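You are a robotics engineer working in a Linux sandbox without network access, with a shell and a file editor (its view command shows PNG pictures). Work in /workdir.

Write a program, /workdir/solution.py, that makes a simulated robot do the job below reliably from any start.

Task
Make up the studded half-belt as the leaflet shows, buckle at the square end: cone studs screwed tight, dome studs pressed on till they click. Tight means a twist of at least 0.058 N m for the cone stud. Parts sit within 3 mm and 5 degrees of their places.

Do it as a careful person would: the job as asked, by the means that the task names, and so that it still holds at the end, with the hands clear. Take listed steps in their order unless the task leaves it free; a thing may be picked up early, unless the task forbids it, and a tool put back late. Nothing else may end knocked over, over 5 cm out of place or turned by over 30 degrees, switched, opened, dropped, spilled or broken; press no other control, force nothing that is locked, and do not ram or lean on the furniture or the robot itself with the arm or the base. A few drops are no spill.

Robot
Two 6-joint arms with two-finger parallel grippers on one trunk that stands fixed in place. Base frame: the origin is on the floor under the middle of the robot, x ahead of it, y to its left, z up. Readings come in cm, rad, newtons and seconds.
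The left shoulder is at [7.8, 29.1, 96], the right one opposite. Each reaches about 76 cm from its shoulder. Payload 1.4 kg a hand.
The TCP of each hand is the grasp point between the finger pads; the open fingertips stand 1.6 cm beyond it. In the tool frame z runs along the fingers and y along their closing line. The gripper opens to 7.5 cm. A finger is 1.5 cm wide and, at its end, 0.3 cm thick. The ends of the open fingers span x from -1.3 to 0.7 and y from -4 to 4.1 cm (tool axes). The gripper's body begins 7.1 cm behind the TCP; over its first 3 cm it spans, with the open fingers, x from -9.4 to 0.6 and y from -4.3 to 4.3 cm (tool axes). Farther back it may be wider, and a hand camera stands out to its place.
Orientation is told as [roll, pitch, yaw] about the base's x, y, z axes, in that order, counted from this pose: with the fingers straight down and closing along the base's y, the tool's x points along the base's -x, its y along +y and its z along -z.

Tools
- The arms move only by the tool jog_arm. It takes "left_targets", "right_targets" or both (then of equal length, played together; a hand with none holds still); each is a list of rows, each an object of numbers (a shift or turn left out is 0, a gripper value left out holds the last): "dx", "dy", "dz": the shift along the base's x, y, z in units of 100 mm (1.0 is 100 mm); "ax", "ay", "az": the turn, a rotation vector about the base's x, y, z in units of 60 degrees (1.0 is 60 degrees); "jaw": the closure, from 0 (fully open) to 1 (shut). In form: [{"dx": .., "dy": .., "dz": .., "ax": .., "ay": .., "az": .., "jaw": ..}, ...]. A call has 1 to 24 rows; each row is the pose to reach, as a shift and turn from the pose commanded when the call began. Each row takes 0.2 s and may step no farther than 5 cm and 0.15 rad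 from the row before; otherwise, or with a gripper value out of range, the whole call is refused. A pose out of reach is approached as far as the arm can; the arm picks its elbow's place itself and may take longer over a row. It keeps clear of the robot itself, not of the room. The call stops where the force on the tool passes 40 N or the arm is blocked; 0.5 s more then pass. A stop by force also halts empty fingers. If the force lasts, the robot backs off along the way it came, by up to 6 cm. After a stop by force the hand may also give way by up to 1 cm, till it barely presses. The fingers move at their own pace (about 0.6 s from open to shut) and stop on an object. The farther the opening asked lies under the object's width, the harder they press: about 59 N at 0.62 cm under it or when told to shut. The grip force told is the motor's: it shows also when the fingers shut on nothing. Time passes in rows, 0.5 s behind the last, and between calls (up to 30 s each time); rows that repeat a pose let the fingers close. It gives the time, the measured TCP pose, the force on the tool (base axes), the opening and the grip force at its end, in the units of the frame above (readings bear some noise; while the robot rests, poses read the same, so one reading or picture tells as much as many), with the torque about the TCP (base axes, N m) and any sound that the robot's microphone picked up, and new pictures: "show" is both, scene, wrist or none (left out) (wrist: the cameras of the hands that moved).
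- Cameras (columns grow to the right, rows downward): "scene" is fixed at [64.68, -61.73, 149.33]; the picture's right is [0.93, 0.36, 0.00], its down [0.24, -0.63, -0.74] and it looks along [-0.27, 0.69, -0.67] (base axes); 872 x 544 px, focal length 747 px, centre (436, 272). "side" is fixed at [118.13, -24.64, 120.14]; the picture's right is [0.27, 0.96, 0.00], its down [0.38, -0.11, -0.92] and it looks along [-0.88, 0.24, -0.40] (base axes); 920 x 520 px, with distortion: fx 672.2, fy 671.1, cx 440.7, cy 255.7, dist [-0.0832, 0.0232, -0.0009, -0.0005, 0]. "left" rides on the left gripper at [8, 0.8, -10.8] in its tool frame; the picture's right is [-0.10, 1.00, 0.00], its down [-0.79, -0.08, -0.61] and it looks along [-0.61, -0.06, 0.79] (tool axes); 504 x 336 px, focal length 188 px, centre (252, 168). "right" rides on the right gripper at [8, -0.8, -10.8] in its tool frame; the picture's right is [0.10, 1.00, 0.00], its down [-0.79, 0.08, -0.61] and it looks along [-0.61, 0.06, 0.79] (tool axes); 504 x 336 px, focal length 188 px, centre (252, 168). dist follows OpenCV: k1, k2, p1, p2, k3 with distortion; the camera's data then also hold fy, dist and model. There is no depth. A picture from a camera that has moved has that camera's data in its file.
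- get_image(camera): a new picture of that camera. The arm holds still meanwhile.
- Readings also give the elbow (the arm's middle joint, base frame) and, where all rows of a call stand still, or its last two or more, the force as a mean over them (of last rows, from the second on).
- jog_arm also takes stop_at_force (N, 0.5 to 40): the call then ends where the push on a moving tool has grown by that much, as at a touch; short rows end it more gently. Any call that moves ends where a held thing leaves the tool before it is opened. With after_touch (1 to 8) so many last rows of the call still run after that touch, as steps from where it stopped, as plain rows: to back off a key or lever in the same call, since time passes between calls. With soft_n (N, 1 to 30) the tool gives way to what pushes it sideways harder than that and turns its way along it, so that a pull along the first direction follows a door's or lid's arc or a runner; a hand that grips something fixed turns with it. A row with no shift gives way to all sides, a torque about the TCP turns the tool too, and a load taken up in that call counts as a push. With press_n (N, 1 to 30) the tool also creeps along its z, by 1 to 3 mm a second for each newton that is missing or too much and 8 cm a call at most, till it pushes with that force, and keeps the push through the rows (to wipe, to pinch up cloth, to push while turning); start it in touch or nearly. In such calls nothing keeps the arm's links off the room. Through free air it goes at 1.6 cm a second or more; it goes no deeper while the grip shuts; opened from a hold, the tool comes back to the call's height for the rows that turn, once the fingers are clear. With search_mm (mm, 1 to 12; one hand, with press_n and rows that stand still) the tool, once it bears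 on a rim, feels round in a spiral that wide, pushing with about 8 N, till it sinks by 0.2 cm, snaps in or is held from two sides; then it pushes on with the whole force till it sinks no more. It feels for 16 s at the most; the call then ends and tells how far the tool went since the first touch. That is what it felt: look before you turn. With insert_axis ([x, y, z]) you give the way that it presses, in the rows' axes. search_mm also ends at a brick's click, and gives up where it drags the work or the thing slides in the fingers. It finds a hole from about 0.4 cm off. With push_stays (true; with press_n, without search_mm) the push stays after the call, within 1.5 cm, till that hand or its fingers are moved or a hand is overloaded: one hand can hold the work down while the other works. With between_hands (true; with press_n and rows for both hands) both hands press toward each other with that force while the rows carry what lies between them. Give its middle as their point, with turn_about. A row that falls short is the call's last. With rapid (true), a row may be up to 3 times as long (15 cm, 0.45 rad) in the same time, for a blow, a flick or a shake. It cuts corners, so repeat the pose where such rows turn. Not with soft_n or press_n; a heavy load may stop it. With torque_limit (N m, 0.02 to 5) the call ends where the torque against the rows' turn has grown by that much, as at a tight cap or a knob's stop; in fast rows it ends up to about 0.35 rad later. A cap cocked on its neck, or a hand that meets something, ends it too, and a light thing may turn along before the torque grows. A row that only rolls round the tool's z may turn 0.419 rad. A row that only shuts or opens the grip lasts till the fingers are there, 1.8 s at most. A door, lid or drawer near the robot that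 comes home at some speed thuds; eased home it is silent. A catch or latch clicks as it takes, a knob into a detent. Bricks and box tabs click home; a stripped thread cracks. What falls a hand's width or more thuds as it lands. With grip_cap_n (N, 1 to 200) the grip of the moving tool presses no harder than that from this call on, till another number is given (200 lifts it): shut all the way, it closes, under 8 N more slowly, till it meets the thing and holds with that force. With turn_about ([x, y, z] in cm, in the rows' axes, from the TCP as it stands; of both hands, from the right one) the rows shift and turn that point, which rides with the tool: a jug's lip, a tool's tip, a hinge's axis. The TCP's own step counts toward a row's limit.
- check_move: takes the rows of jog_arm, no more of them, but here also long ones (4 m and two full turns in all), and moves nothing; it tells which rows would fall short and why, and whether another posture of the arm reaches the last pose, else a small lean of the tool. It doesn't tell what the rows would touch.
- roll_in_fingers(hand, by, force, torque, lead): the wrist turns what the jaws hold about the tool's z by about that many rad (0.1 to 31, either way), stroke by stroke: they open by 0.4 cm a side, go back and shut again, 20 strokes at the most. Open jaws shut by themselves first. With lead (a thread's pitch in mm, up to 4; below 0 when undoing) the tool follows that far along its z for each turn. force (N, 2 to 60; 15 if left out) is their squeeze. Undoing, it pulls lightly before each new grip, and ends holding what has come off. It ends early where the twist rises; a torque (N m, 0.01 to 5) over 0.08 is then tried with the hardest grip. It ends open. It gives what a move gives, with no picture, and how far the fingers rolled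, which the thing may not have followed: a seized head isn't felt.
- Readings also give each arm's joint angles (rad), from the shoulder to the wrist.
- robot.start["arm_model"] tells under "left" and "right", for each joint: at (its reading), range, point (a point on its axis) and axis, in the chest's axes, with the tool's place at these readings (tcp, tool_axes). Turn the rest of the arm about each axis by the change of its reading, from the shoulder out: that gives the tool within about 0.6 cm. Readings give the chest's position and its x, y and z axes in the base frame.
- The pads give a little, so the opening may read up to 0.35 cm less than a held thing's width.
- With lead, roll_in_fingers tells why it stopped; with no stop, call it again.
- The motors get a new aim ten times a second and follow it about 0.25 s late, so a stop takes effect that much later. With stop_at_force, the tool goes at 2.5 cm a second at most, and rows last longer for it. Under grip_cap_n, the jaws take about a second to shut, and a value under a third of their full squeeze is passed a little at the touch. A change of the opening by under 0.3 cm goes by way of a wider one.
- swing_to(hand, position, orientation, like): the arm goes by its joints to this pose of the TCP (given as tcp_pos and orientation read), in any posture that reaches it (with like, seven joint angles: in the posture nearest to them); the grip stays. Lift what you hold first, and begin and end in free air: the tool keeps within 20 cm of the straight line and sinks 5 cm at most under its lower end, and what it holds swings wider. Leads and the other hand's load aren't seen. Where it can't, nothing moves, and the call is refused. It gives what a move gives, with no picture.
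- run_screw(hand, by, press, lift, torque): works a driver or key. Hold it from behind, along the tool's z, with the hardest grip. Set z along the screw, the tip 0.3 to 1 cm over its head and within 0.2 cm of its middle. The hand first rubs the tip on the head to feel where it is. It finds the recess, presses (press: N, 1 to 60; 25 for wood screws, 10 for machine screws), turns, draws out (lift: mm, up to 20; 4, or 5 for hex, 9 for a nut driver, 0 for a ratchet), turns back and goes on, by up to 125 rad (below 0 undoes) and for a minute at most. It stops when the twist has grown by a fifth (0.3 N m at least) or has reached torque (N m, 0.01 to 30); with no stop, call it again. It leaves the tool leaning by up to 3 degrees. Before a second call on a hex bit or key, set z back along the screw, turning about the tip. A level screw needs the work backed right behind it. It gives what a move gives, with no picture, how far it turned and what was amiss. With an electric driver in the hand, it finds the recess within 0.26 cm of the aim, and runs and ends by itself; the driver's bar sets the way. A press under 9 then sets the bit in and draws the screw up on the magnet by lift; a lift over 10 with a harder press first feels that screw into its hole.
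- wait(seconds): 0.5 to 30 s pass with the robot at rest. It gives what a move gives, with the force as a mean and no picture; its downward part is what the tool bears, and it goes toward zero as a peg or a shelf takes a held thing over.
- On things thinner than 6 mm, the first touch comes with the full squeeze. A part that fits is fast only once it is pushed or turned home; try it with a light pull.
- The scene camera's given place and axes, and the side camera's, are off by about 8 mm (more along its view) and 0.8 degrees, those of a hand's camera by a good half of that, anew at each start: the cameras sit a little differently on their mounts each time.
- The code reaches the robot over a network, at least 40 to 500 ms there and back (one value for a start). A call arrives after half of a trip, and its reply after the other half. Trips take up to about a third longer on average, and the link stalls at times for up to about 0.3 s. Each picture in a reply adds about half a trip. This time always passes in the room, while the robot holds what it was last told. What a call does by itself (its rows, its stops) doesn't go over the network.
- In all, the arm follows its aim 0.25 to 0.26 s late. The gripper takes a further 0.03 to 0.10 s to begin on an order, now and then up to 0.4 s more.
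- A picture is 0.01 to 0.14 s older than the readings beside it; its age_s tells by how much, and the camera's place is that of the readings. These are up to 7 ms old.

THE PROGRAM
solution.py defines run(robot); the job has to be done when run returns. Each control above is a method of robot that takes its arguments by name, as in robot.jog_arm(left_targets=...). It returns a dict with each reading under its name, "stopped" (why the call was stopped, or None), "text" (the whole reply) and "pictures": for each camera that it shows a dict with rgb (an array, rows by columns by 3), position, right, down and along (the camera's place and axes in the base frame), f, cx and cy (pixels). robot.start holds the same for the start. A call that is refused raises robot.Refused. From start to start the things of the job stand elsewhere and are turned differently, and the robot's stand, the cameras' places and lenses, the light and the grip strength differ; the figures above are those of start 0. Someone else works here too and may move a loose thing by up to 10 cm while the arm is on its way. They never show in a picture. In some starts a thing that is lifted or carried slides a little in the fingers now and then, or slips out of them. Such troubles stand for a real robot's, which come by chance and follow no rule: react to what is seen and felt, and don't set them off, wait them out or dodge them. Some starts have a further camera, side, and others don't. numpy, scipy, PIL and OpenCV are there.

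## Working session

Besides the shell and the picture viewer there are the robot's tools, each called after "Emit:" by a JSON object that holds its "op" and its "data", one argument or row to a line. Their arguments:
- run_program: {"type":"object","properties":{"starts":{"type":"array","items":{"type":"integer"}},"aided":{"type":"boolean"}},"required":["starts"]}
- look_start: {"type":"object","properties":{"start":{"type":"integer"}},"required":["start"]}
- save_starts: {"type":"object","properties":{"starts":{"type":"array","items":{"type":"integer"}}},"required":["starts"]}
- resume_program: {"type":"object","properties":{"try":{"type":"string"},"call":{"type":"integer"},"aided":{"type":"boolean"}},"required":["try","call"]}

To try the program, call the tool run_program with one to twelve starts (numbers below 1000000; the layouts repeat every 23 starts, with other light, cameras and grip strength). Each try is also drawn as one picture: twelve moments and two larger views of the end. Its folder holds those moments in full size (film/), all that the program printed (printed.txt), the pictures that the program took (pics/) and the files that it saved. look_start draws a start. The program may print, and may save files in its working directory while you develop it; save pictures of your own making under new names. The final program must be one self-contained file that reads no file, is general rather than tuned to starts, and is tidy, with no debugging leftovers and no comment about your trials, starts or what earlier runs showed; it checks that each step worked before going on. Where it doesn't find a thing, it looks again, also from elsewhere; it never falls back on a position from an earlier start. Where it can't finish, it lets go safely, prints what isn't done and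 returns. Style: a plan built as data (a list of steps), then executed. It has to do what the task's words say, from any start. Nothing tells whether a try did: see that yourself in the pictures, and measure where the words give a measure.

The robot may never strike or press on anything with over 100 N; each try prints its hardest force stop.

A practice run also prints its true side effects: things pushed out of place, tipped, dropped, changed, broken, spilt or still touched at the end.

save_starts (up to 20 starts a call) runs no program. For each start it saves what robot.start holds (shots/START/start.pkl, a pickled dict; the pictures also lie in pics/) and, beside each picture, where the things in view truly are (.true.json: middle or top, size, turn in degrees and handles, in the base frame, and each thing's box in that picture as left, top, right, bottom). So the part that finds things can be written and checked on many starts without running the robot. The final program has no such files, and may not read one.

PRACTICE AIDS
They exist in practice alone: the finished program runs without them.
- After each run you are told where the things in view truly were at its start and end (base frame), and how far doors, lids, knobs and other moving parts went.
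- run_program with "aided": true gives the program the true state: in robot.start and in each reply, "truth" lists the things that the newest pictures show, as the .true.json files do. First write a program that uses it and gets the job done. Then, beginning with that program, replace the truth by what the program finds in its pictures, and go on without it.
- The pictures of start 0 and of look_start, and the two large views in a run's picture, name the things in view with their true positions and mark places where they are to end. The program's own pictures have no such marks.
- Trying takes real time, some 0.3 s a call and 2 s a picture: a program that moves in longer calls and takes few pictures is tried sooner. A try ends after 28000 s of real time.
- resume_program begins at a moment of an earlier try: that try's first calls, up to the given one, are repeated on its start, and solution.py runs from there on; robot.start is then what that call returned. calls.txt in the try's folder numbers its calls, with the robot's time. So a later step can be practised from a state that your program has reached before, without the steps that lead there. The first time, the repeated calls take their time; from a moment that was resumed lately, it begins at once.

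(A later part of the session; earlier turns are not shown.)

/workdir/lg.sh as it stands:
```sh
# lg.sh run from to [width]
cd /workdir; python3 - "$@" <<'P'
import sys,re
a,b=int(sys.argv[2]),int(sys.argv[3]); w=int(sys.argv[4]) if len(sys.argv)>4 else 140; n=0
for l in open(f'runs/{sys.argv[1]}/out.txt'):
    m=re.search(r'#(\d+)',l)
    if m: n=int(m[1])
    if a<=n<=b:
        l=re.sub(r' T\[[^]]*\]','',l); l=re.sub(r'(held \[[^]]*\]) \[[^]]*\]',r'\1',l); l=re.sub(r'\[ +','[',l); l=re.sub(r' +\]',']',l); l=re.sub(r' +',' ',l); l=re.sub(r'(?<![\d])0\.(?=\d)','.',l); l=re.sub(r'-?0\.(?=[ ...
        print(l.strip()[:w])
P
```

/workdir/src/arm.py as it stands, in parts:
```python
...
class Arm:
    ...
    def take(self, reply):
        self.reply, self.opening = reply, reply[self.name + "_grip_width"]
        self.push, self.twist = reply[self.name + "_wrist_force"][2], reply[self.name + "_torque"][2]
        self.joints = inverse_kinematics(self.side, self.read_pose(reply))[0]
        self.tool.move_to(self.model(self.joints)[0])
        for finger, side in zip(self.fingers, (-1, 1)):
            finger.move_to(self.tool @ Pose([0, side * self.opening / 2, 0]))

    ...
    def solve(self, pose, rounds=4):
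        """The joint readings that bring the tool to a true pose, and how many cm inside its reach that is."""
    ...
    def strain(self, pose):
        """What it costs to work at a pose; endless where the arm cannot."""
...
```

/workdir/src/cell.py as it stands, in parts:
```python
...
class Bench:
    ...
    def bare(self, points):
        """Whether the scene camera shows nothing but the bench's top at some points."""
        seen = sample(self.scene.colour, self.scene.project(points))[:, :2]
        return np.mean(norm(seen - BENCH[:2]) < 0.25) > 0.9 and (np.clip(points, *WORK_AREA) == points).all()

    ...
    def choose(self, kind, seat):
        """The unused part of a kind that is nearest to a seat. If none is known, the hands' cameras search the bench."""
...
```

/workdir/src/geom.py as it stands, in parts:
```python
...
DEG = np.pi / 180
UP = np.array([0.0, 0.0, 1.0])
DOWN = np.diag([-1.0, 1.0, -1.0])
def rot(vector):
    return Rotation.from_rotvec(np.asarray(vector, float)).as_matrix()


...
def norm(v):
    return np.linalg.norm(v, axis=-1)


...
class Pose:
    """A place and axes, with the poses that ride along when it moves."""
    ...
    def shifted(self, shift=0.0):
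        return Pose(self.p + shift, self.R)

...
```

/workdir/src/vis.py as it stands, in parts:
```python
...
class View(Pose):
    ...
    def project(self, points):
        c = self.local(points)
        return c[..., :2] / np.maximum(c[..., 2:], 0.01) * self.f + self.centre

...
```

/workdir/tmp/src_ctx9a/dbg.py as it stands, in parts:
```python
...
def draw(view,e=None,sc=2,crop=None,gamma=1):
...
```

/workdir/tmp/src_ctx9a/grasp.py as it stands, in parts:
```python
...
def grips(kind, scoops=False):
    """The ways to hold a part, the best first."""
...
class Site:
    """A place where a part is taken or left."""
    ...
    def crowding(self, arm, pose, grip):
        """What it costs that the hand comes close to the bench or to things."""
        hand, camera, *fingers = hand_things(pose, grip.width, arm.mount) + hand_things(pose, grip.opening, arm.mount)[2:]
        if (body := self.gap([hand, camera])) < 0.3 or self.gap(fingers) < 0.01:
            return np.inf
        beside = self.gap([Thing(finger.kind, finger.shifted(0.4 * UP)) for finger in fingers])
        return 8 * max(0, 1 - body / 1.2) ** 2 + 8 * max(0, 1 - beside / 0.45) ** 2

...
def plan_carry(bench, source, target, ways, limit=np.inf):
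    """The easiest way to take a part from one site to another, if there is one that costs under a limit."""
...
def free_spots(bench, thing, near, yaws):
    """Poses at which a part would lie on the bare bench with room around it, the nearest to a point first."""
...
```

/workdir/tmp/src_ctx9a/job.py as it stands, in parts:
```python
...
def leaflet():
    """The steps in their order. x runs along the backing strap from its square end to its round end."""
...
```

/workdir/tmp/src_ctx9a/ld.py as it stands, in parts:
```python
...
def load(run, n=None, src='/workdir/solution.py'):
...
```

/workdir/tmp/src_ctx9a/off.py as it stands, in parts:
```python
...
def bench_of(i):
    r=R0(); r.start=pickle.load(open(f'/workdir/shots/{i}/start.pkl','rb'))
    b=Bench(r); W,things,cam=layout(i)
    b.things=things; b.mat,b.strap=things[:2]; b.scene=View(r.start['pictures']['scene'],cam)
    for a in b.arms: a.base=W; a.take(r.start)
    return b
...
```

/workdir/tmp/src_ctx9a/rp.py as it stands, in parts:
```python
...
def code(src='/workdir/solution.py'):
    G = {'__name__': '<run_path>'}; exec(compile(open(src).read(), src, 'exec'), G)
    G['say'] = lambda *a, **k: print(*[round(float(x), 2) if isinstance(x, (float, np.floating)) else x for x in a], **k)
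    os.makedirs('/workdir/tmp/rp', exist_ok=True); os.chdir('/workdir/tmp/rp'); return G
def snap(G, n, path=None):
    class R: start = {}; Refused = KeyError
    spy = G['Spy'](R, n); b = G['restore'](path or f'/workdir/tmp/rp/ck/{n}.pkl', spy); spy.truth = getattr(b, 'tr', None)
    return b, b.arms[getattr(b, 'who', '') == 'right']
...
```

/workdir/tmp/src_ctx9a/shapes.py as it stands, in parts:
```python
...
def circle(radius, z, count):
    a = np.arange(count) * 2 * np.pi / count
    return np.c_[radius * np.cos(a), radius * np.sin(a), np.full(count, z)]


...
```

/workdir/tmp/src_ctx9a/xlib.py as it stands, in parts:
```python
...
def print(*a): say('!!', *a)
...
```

```bash
cd /workdir/src; export OPENBLAS_NUM_THREADS=1; cat > t15.py <<'E'
from rp import *
import sys
G=code(); globals().update(G)
for run,ck,st in (('053_start256',66,3),('053_start266',27,1)):
    b,_=snap(G,ck,f'/workdir/runs/{run}/ck/{ck}.pkl')
    step=leaflet()[st]; seat=Pose([step.x,0,step.z],rot(step.yaw*UP)); thing=b.choose(step.part,seat)
    print(run,thing.p,thing.yaw/DEG,[ (t.kind,t.p) for t in b.things if norm(t.p-thing.p)<8])
    source, target = Site(b, thing, thing), Site(b, thing, (b.strap @ seat).shifted(1.15 * UP))
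    for a in b.arms:
        print(a.name,'root',a.root,'err',a.errors[:6]/DEG,a.errors[6:12]*100,a.errors[12:15],a.errors[15:21])
        rows=[]
        for g in grips(thing.kind,True):
            for pose in source.poses:
                q,sp=a.solve(pose@g,2); rows.append((sp,g,pose))
        rows.sort(key=lambda r:-r[0]); k=0
        for sp,g,pose in rows[:400]:
            c=source.crowding(a,pose@g,g)
            if c<np.inf or k==0:
                y, r, p = Rotation.from_matrix(g.R @ DOWN).as_euler('ZXY') / DEG
                print('  ',type(g).__name__,round(sp,2),'yrp',round(y),round(r),round(-p),g.point,'cost',round(g.cost,1),'crowd',round(c,1),'strain',round(a.strain(pose@g),1)); k+=1
                if k>4: break
E
python t15.py
```

```text
!! 053_start256 [-14.16  11.42   1.17] 176.78 [('face strap', array([-14.16,  11.42,   1.17])), ('face rest', array([-14.16,  11.43,   0.  ]))]
!! left root [-32.53 -44.91  21.74] err [ 0.09 -0.08 -0.37 -2.1   1.55  3.16] [ 0.    0.07  0.01  0.19  0.01 -0.  ] [-1.14 -0.13 -0.05] [-1.17 -0.57  0.4   0.   -0.01  0.  ]
!!    Grip 0.72 yrp 0 18 38 [-1.5   0.    0.35] cost 8.8 crowd inf strain 4.6
!!    Grip -0.81 yrp 0 14 42 [-1.5   0.    0.35] cost 7.2 crowd 0 strain inf
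!!    Grip -0.82 yrp 0 14 38 [-1.5   0.    0.35] cost 6.8 crowd 0 strain inf
!!    Grip -0.84 yrp 0 14 42 [0.   0.   0.35] cost 5.7 crowd 0 strain inf
!!    Grip -0.85 yrp 0 14 46 [0.   0.   0.35] cost 6.1 crowd 0 strain inf
!! right root [ 27.47 -45.07  21.74] err [-0.17 -0.09  0.33 -0.61 -1.38 -2.95] [0.   0.07 0.05 0.58 0.89 0.  ] [-0.1  -0.08  0.12] [-1.12 -0.37  0.3   0.01 -0.01 -0.  ]
!!    Grip -0.98 yrp 0 -18 50 [-1.5   0.    0.35] cost 12.1 crowd inf strain inf
!!    Grip -2.0 yrp 0 -14 50 [-1.5   0.    0.35] cost 10.1 crowd 0 strain inf
!!    Grip -2.44 yrp 0 14 -30 [3.   0.   0.35] cost 9.6 crowd 0 strain inf
!!    Grip -2.63 yrp 0 -14 46 [-1.5   0.    0.35] cost 7.6 crowd 0 strain inf
!!    Grip -2.74 yrp 0 -14 50 [0.   0.   0.35] cost 8.6 crowd 0 strain inf
!! 053_start266 [19.06 10.66  1.17] 17.22 [('filler strip', array([19.06, 10.66,  1.17])), ('filler rest', array([19.08, 10.69,  0.  ]))]
!! left root [-53.45  -9.63  21.63] err [-0.16  0.02  0.    0.3  -0.01  1.11] [0.   0.03 0.03 0.58 0.2  0.  ] [ 0.09  0.04 -0.01] [-2.12 -1.08  0.41  0.   -0.    0.  ]
!!    Scoop 1.22 yrp 90 60 20 [4.38 0.4  0.95] cost 7.6 crowd inf strain 2.3
!!    Scoop 1.19 yrp 90 -60 10 [-4.38  0.4   0.95] cost 7.5 crowd 4.3 strain 2.3
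!!    Scoop 1.19 yrp 90 -60 10 [-4.38  0.    0.95] cost 7.5 crowd 3.6 strain 2.4
!!    Scoop 1.18 yrp 90 -60 10 [-4.38 -0.4   0.95] cost 7.5 crowd 3.5 strain 2.4
!!    Scoop 1.09 yrp 90 -60 20 [-4.38  0.4   0.95] cost 7.6 crowd 2.0 strain 2.8
!! right root [-11.4  -52.42  21.63] err [ 0.32 -0.19 -0.27 -2.27 -0.08 -1.55] [ 0.   -0.03 -0.    0.26  0.29  0.  ] [-1.15 -0.03 -0.02] [-1.47 -1.22  0.26  0.   -0.    0.01]
!!    Scoop 3.47 yrp 90 -60 40 [-4.38 -0.4   0.95] cost 8.9 crowd inf strain 0.3
!!    Scoop 2.95 yrp 90 -54 40 [-4.28 -0.4   0.89] cost 11.3 crowd 3.0 strain 0.2
!!    Scoop 2.63 yrp 90 -54 40 [-4.28  0.    0.89] cost 11.3 crowd 3.8 strain 0.2
!!    Scoop 2.32 yrp 90 -54 40 [-4.28  0.4   0.89] cost 11.3 crowd 3.0 strain 0.2
!!    Scoop 1.02 yrp 90 -54 30 [-4.28 -0.4   0.89] cost 10.5 crowd 1.5 strain 2.8
```

```bash
cd /workdir/src; export OPENBLAS_NUM_THREADS=1; cat > t15.py <<'E'
from rp import *
import sys
G=code(); globals().update({k:v for k,v in G.items() if k!='print'})
for run,ck,st in (('053_start266',27,1),):
    b,_=snap(G,ck,f'/workdir/runs/{run}/ck/{ck}.pkl')
    step=leaflet()[st]; seat=Pose([step.x,0,step.z],rot(step.yaw*UP)); thing=b.choose(step.part,seat)
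    source, target = Site(b, thing, thing), Site(b, thing, (b.strap @ seat).shifted(1.15 * UP))
    between=np.mean([arm.root for arm in b.arms], 0) * 0.2
    spots=list(free_spots(b, thing, between, np.arange(8) * np.pi / 4)); print(len(spots),between)
    for spot in spots[:60:3]:
        site=Site(b,thing,spot)
        f=plan_carry(b,source,site,grips(thing.kind,True)); o=plan_carry(b,target,site,grips(thing.kind))
        print(spot.p,round(spot.yaw/DEG),f and round(f.cost,1),o and round(o.cost,1))
    im=draw(b.scene,1)
    for x in range(-38,24):
        for y in range(-26,20):
            p=np.array([[x,y,0.2]])
            cv2.circle(im,tuple(np.rint(b.scene.project(p)[0]).astype(int).tolist()),1,(255,255,255) if b.bare(p) else (0,0,255),-1)
    cv2.imwrite('/workdir/tmp/m.png',im)
E
python t15.py
```

```text
0 [-6.49 -6.2   4.33]Traceback (most recent call last):
  File "/workdir/src/t15.py", line 14, in <module>
    im=draw(b.scene,1)
  File "/workdir/solution.py", line 1833, in draw
    e = Edges(view, view.things).search(1.5)
        ~~~~~^^^^^^^^^^^^^^^^^^^
  File "/workdir/solution.py", line 432, in __init__
    self.owner = np.concatenate([np.full(len(r), view.things.index(t)) for r, t in zip(rows, things)])
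                 ~~~~~~~~~~~~~~^^^^^^^^^^^^^^^^^^^^^^^^^^^^^^^^^^^^^^^^^^^^^^^^^^^^^^^^^^^^^^^^^^^^^^^
ValueError: need at least one array to concatenate
```

View /workdir/tmp/m.png

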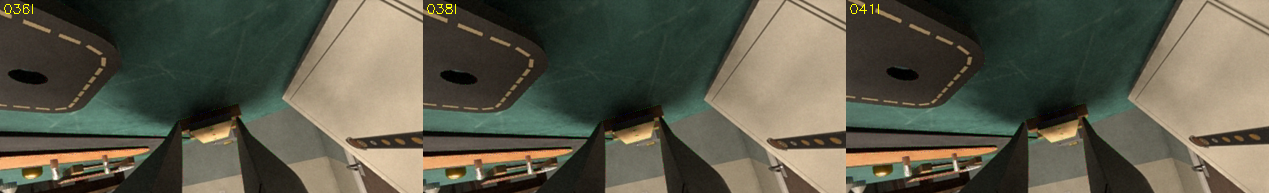

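```bash
cd /workdir/src; export OPENBLAS_NUM_THREADS=1; sed -i 's/im=draw(b.scene,1)/im=np.ascontiguousarray(b.scene.rgb[...,::-1].astype(np.uint8))/' t15.py; python t15.py
```

```text
0 [-6.49 -6.2   4.33]
```

View /workdir/tmp/m.png

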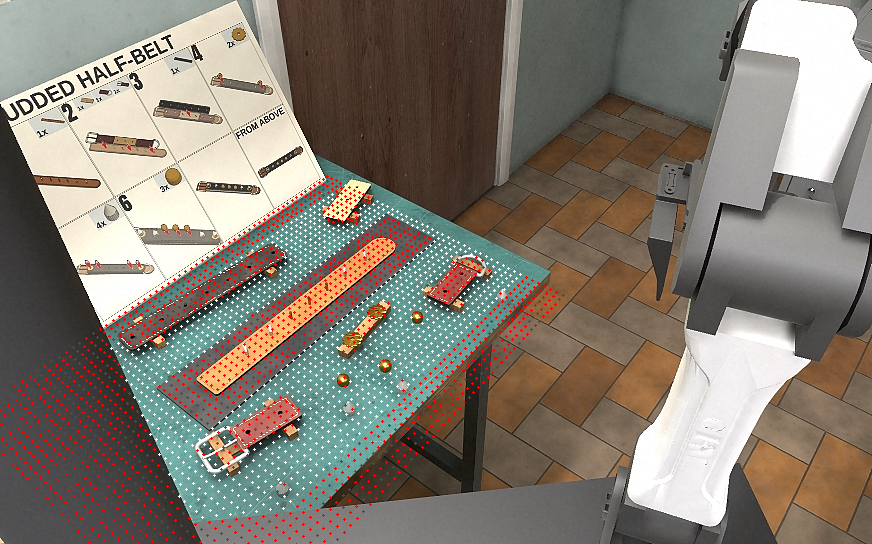

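```bash
cd /workdir/src; export OPENBLAS_NUM_THREADS=1; cat off.py; python - <<'E'
import pickle,glob,numpy as np
np.set_printoptions(precision=1,suppress=True,linewidth=200)
E=[]
for d in sorted(glob.glob('/workdir/runs/05[23]_*')):
    L=pickle.load(open(d+'/log.pkl','rb'))[1]
    e=[[l for l in L if l[1]==n][-1][8] for n in ('left','right')]; E.append(e)
    print(d[-3:],*[np.r_[x[:6]*57.3,x[9:11]*100,x[12:15]] for x in e])
pickle.dump(np.array(E),open('/workdir/tmp/errs.pkl','wb'))
E
```

```text
from grasp import *
from dbg import *
class R0: pass
def bench_of(i):
    r=R0(); r.start=pickle.load(open(f'/workdir/shots/{i}/start.pkl','rb'))
    b=Bench(r); W,things,cam=layout(i)
    b.things=things; b.mat,b.strap=things[:2]; b.scene=View(r.start['pictures']['scene'],cam)
    for a in b.arms: a.base=W; a.take(r.start)
    return b
def gdesc(grip):
    y,r,p=Rotation.from_matrix(grip.R@DOWN).as_euler('ZXY')/DEG
    return -p,r,grip.at([0,0,1.2])[0]
231 [-0.3  0.3  0.4  6.5  0.9  0.   0.7  1.1  3.  -0.4 -0.1] [ 0.   0.   0.3  0.  -0.8 -3.   0.5  0.6  0.2  0.   0.1]
253 [-0.2  0.2  0.2 -2.7  0.5 -1.5  0.7  1.9 -1.  -0.3  0.3] [ 0.  -0.2 -0.3 -4.7 -0.9 -0.7  0.1  0.3 -2.2 -0.3  0.1]
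256 [ 0.   0.  -0.3 -2.   1.3  3.2  0.3  0.5 -1.1 -0.1  0. ] [-0.2  0.   0.3 -0.6 -1.3 -3.   0.6  0.9 -0.1 -0.1  0.1]
258 [-0.1 -0.2  0.   0.7  1.5  4.   0.7  0.5  0.3 -0.2 -0.1] [-0.2 -0.4 -0.1  3.  -0.6 -2.5  0.5  0.6  1.3  0.2 -0.2]
259 [-0.3  0.3  0.3  1.9  0.5  1.8  0.6  0.1  1.1 -0.2  0.2] [ 0.3 -0.1  0.  -1.9  1.1 -0.   0.3  0.4 -0.8  0.2  0.1]
260 [-0.7 -0.2  0.4  3.5 -0.6 -1.4  0.6  0.1  1.8 -0.3 -0.1] [ 0.5  0.2  0.3 -1.7  1.9 -1.7  0.4 -0.3 -0.5  0.5  0.3]
261 [-0.2  0.4  0.6  1.2 -1.5  1.   1.   0.2  0.9  0.4  0.3] [-0.4 -0.   0.4  1.2 -1.7 -0.9  0.8  0.3  0.8 -0.3  0.1]
266 [-0.2 -0.1  0.1  0.3 -0.2  1.   0.5  0.2  0.1  0.  -0. ] [ 0.2 -0.1 -0.3 -2.6 -0.2 -1.7  0.5  1.2 -1.2  0.   0. ]
267 [ 0.1  0.4  0.4 -3.8  0.8  1.   0.7  0.3 -1.3 -0.1  0.6] [ 0.2  0.2  0.7 -1.7  1.6 -2.   0.3 -0.3 -0.3  0.6  0.4]
269 [-0.3  0.4  0.4  0.9 -1.4  0.9 -0.   0.1  0.7  0.3  0.3] [ 0.1  0.   0.4 -0.6  1.8 -1.5  0.5  0.9  0.   0.6  0.2]
270 [-0.5 -0.1 -0.1  1.1 -2.4  0.9  0.7  0.7  0.4  0.5 -0.1] [ 0.  -0.2 -0.2  0.4  0.9 -2.1  0.6  1.   0.1  0.4 -0.1]
271 [-0.2 -0.1  0.6  3.4 -3.4  2.6  1.   0.2  1.9  1.1 -0. ] [-0.4 -0.   0.4  0.4  0.1  1.6  0.7  0.4  0.5  0.1  0.1]
272 [ 0.1 -0.   0.2 -1.1 -0.3 -2.6  0.7  1.2 -0.5 -0.   0.1] [ 0.3  0.1 -0.   1.2  1.6 -0.3  0.4  0.3  0.5  0.4 -0. ]
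274 [-0.2  0.1  0.4 -4.1 -1.2 -0.2  0.4  0.1 -1.5  0.3  0.4] [ 0.2 -0.2  0.3 -0.7  1.7  1.1  0.3  0.  -0.1  0.3  0.1]
```

```bash
cd /workdir/src; export OPENBLAS_NUM_THREADS=1; python - <<'E'
import pickle,glob,numpy as np
np.set_printoptions(precision=2,suppress=True,linewidth=200)
for d in sorted(glob.glob('/workdir/runs/0*/log.pkl')):
    try: log=pickle.load(open(d,'rb'))
    except Exception as e: continue
    if isinstance(log,tuple): log=log[0]
    seen=[];mx=0
    for e in log:
        for t in (e[3].get('truth') or []):
            if 'rest' in t['name']:
                c=np.array(t['centre']); n=[s for s in seen if np.linalg.norm(s-c)<7]
                if not n: seen.append(c)
                elif np.linalg.norm(n[0]-c)>mx: mx=np.linalg.norm(n[0]-c); w=(t['name'],n[0],c,e[0])
    if mx>0.15: print(d[14:-8],round(mx,2),w)
L=pickle.load(open('/workdir/tmp/layouts.pkl','rb'))
E
cat > t16.py <<'E'
from off import *
from job import leaflet
for i in range(23):
    b=bench_of(i); s=f'{i:2d} '
    f=[t for t in b.things if t.kind=='face strap'][0]; s+=f'{f.p[:2].round(1)} {f.yaw/DEG:4.0f} W{b.arms[0].base.yaw/DEG:4.0f} '
    site=Site(b,f,f); ok={}
    for o,w in ((0,0),(-3,1.5),(-6,2.5),(6,0)):
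        best=-9
        for a in b.arms:
            C=a.errors_cov; a.errors=C[3]/C[3,3]*o*DEG+C[4]/C[4,4]*w*DEG; a.take(a.reply)
            for g in grips('face strap'):
                for k,p in enumerate(site.poses):
                    if (a,g,k) not in ok: ok[a,g,k]=a.solve(p@g,1)[1]>-3 and site.crowding(a,p@g,g)<np.inf
                    if ok[a,g,k]: best=max(best,a.solve(p@g,2)[1])
        s+=f' {best:5.1f}'
    print(s,flush=True)
E
python t16.py
```

```text
 0 [-12.5  10.5]   -1 W  45   11.8  12.0  11.9  11.9
 1 [-10.9  11.2]   -5 W  45   11.9  11.7  11.2  12.0
 2 [-8.5 11.5]   -0 W  45   12.2  12.1  11.9  11.9
 3 [-14.1  11.4]   -3 W  90    1.4  -0.9  -3.4   1.4
 4 [-5.  13.4]    1 W  45   12.4  12.2  11.8  11.9
 5 [-12.7  10.8]   -6 W  90    1.1  -1.2  -3.6   1.1
 6 [-10.9  10.4]    0 W  45   12.4  12.3  12.0  12.0
 7 [-6.3 12.7]    1 W  45   12.1  11.9  11.3  11.9
 8 [-9.6 12. ]    5 W  45   12.1  12.2  12.0  12.0
 9 [-13.8  10.3]    6 W  45   12.4  12.4  12.1  12.0
10 [-9.  11.7]    8 W  45   12.2  12.2  11.8  12.0
11 [-14.2  11. ]    3 W  45   12.3  12.2  11.9  12.0
12 [-16.5  10. ]    0 W  90    3.6   1.2  -1.2   3.6
13 [-7.5 12. ]   -6 W  45   12.1  11.9  11.3  11.8
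14 [-8.6 12.1]    1 W  45   12.2  12.0  11.8  12.0
15 [-14.6  11.5]   -0 W  45   12.4  12.3  11.9  12.0
16 [-6.9 11.8]   -5 W  90    7.1   4.9   2.6   7.1
17 [-5.2 12.4]   13 W  45   10.7   9.7   7.5  10.7
18 [-9.7 11.2]   -5 W  45   11.7  11.4  11.0  11.9
19 [-13.8  10.5]    8 W  45   12.5  12.3  12.0  12.0
20 [-10.7  14.5]  -16 W  45   11.7  11.3  10.1  11.9
21 [-11.6  14.9]    7 W  45   12.0  11.8  11.4  11.9
22 [-6.9 10. ]   -2 W  45   12.4  12.2  11.4  12.0Traceback (most recent call last):
  File "<stdin>", line 9, in <module>
AttributeError: 'NoneType' object has no attribute 'get'
```

```bash
cd /workdir/src; export OPENBLAS_NUM_THREADS=1; python - <<'E'
import pickle,glob,numpy as np
np.set_printoptions(precision=2,suppress=True,linewidth=200)
for d in sorted(glob.glob('/workdir/runs/0*/log.pkl')):
    try: log=pickle.load(open(d,'rb'))
    except Exception as e: continue
    if isinstance(log,tuple): log=log[0]
    seen=[];mx=0
    for e in log:
        for t in ((e[3] or {}).get('truth') or []):
            if 'rest' in t['name']:
                c=np.array(t['centre']); n=[s for s in seen if np.linalg.norm(s-c)<7]; last=t
                if not n: seen.append(c)
                elif np.linalg.norm(n[0]-c)>mx: mx=np.linalg.norm(n[0]-c); w=(t['name'],n[0],c,e[0])
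    if mx>0.05: print(d[14:-8],round(mx,2),w)
print(last)
E
ls ../runs/053_start258/v | head -40 | tr '\n' ' '; sh ../lg.sh 053_start258 60 95 150
```

```text
019_start0 0.3 ('strap rest', array([40.9, 26.7, 74.6]), array([40.9, 26.7, 74.9]), 165)
019_start18 0.1 ('strap rest', array([76. , -6.9, 74.6]), array([76.1, -6.9, 74.6]), 77)
024_start18 0.1 ('strap rest', array([76. , -6.9, 74.6]), array([76.1, -6.9, 74.6]), 43)
024_start6 0.1 ('washer rest', array([50.1, -2.9, 74.6]), array([50.1, -3. , 74.6]), 130)
030_start26 1.0 ('strap rest', array([ 41.2, -22.4,  74.6]), array([ 40.2, -22.4,  74.6]), 463)
030_start30 0.64 ('strap rest', array([ 52.8, -11.6,  74.6]), array([ 53.2, -11.1,  74.6]), 326)
030_start44 0.22 ('washer rest', array([50.3, -3.3, 74.6]), array([50.1, -3.4, 74.6]), 177)
035_start36 0.22 ('strap rest', array([74.1, -7.3, 74.6]), array([73.9, -7.2, 74.6]), 40)
035_start44 0.85 ('washer rest', array([50.3, -3.3, 74.6]), array([49.7, -3.9, 74.6]), 218)
035_start51 0.1 ('strap rest', array([ 65.9, -21.7,  74.6]), array([ 66. , -21.7,  74.6]), 39)
035_start52 0.24 ('strap rest', array([72.7,  0.8, 74.6]), array([72.8,  0.7, 74.8]), 35)
035_start59 0.2 ('strap rest', array([74.1, -7.3, 74.6]), array([73.9, -7.3, 74.6]), 43)
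035_start64 0.32 ('strap rest', array([76. , -6.9, 74.6]), array([76.3, -6.8, 74.6]), 39)
039_start128 0.52 ('strap rest', array([74.1, -7.3, 74.6]), array([74.2, -7.4, 75.1]), 38)
039_start44 0.1 ('strap rest', array([70.6,  3.2, 74.6]), array([70.7,  3.2, 74.6]), 38)
039_start63 0.1 ('strap rest', array([76. , -7. , 74.6]), array([75.9, -7. , 74.6]), 44)
043_start150 2.62 ('washer rest', array([43.2, -3.5, 74.6]), array([41.2, -1.8, 74.6]), 334)
043_start201 0.22 ('strap rest', array([76. , -7. , 74.6]), array([75.8, -6.9, 74.6]), 47)
043_start202 0.2 ('strap rest', array([76. , -6.9, 74.6]), array([76.2, -6.9, 74.6]), 38)
043_start203 0.1 ('strap rest', array([68.7,  6.3, 74.6]), array([68.7,  6.2, 74.6]), 47)
043_start204 4.87 ('strap rest', array([55.7, 16.4, 74.6]), array([54.9, 21.2, 74.6]), 493)
043_start59 0.32 ('strap rest', array([74.1, -7.3, 74.6]), array([73.8, -7.2, 74.6]), 39)
043_start6 0.33 ('strap rest', array([72.7,  0.8, 74.6]), array([72.8,  0.7, 74.9]), 41)
046_start204 0.24 ('strap rest', array([ 54.6, -25.2,  74.6]), array([ 54.7, -25. ,  74.7]), 204)
046_start205 0.45 ('washer rest', array([50.3, -3.3, 74.6]), array([50.3, -2.9, 74.8]), 267)
046_start206 0.72 ('strap rest', array([55.8, -9.2, 74.6]), array([56.4, -8.8, 74.6]), 349)
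046_start209 0.22 ('strap rest', array([ 59.3, -22.2,  74.6]), array([ 59.5, -22.1,  74.6]), 160)
046_start211 0.32 ('strap rest', array([ 51.5, -14. ,  74.6]), array([ 51.4, -14.3,  74.6]), 147)
046_start213 0.22 ('strap rest', array([72.7,  0.8, 74.6]), array([72.9,  0.9, 74.6]), 41)
046_start216 0.64 ('strap rest', array([ 53.7, -21.8,  74.6]), array([ 54.2, -21.4,  74.6]), 307)
046_start217 0.71 ('washer rest', array([40.1, -0.2, 74.6]), array([39.6, -0.7, 74.6]), 318)
046_start219 0.7 ('strap rest', array([ 39.8, -22.4,  74.6]), array([ 39.8, -23.1,  74.6]), 456)
046_start222 0.58 ('washer rest', array([48.3, -1.8, 74.6]), array([48.8, -1.5, 74.6]), 432)
046_start47 6.22 ('strap rest', array([37.6, -5.2, 74.6]), array([32.6, -8.9, 74.6]), 733)
051_start231 0.22 ('strap rest', array([56.8, 10.6, 74.6]), array([57. , 10.7, 74.6]), 545)
051_start232 0.1 ('strap rest', array([69.6, -2.5, 74.6]), array([69.7, -2.5, 74.6]), 44)
051_start234 0.1 ('strap rest', array([70.5,  6.7, 74.6]), array([70.6,  6.7, 74.6]), 44)
051_start236 0.22 ('strap rest', array([72.7,  0.8, 74.6]), array([72.9,  0.9, 74.6]), 37)
051_start239 0.1 ('strap rest', array([65.1,  0.6, 74.6]), array([65.1,  0.5, 74.6]), 42)
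051_start240 0.36 ('strap rest', array([65.5,  1.8, 74.6]), array([65.8,  2. , 74.6]), 55)
051_start242 0.1 ('strap rest', array([ 62.7, -12.8,  74.6]), array([ 62.8, -12.8,  74.6]), 39)
051_start251 0.22 ('strap rest', array([70.6,  3.2, 74.6]), array([70.8,  3.1, 74.6]), 34)
052_start231 0.49 ('strap rest', array([72. , -3.5, 74.6]), array([72.2, -3.7, 75. ]), 40)
053_start259 0.14 ('strap rest', array([72.7,  0.8, 74.6]), array([72.7,  0.7, 74.7]), 37)
053_start267 0.24 ('strap rest', array([70. , -1.8, 74.6]), array([70.1, -1.9, 74.8]), 42)
053_start270 0.2 ('strap rest', array([76. , -7. , 74.6]), array([75.8, -7. , 74.6]), 42)
053_start271 0.32 ('strap rest', array([76. , -6.9, 74.6]), array([76.3, -6.8, 74.6]), 42)
053_start274 0.28 ('strap rest', array([70.6,  3.2, 74.6]), array([70.4,  3.4, 74.6]), 38)
{'name': 'strap rest', 'centre': [70.4, 3.4, 74.6], 'size': [6.2, 6.0, 1.2], 'yaw': -45.0, 'tilt': 0, 'foot_top_z': [74.0, 75.2]}
007r.jpg 011l.jpg 012l.jpg 016l.jpg 020l.jpg 022l.jpg 031l.jpg 034l.jpg 037r.jpg 039r.jpg 042r.jpg 044r.jpg 048r.jpg 051r.jpg 052r.jpg 054r.jpg 057r.jpg 059r.jpg 067r.jpg 070r.jpg 074l.jpg 077l.jpg 080l.jpg 081l.jpg 083l.jpg 087l.jpg 089l.jpg 090l.jpg 092l.jpg 096l.jpg 100l.jpg 105l.jpg 107l.jpg 110r.jpg 112r.jpg 116r.jpg 119r.jpg 121r.jpg 126r.jpg 128r.jpg #67 r [-.05 -.01 .01] .1 M.91 held [0 0 0] m=.91 [[.04 -.03 .05] foot 1.1 tilt 0 yaw 90.0]
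sunk 1.65 ahead .04 [-.04 -.05 .37] [-.04 -.07 .38] #67 F[-3.9 -1.7 3.1] w3.52 g21.2
#70 r [.01 -.04 -.13] .1 M.87
seat ring tab .87 [-.02 0 .12] .41 strap [.04 -.01 0] -.03 [[.03 .02 -.09] foot .8 tilt 0 yaw 90.0]
== face strap .0 #70 t=172.9 real=247
take Grip left cost 8.4 pitch 38 roll 14 at [0 0 .35] from [-12.69 10.78 1.17] to [.04 -.01 2.53] spare 1.1 8.0
#74 l [-.12 .01 .04] .0 M.88
#77 l [.01 -.01 .02] .1 M.82
got #79 F[5.4 -1.3 -1.5] w3.9 g21.3
#80 l [-.09 -.05 -.04] .2 M.91 held [-.06 0 .04] m=.88 [[.04 .03 0] foot 5.1 tilt 0 yaw -90.0]
#81 l [-.01 .01 -.03] .2 M.84 held [0 0 -.01] m=.82 [[-.01 .04 -.01] foot 5.3 tilt 0 yaw -90.0]
#83 l [0 .02 .04] .1 M.86 held [0 0 0] m=.88 [[.01 .04 .01] foot 3.1 tilt 0 yaw -90.0]
#87 l [-.05 .05 .02] .1 M.83 held [0 0 0] m=.86 [[.06 .03 0] foot 2.5 tilt 0 yaw -90.0]
sunk .26 ahead .09 [.01 .01 1.17] [.01 .06 1.12] #87 F[-3.2 2.5 2.3] w3.9 g20.7
#89 l [-.03 -.05 -.14] .2 M.84
seat face strap .96 [0 0 0] .0 strap [.03 0 0] .14 [[.07 0 .04] foot 1.4 tilt 0 yaw -90.0]
== rosette washer -11.2 #89 t=219.8 real=328
take Grip left cost .2 pitch 10 roll 0 at [0 0 .29] from [-2.76 -8.35 1.17] to [-11.17 -.02 2.88] spare 4.7 2.1
#90 l [.06 .03 .11] .2 M.87
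#92 l [.02 -.01 .01] .1 M.84
got #94 F[2.8 -2.1 -2.] w2.46 g27.3
```

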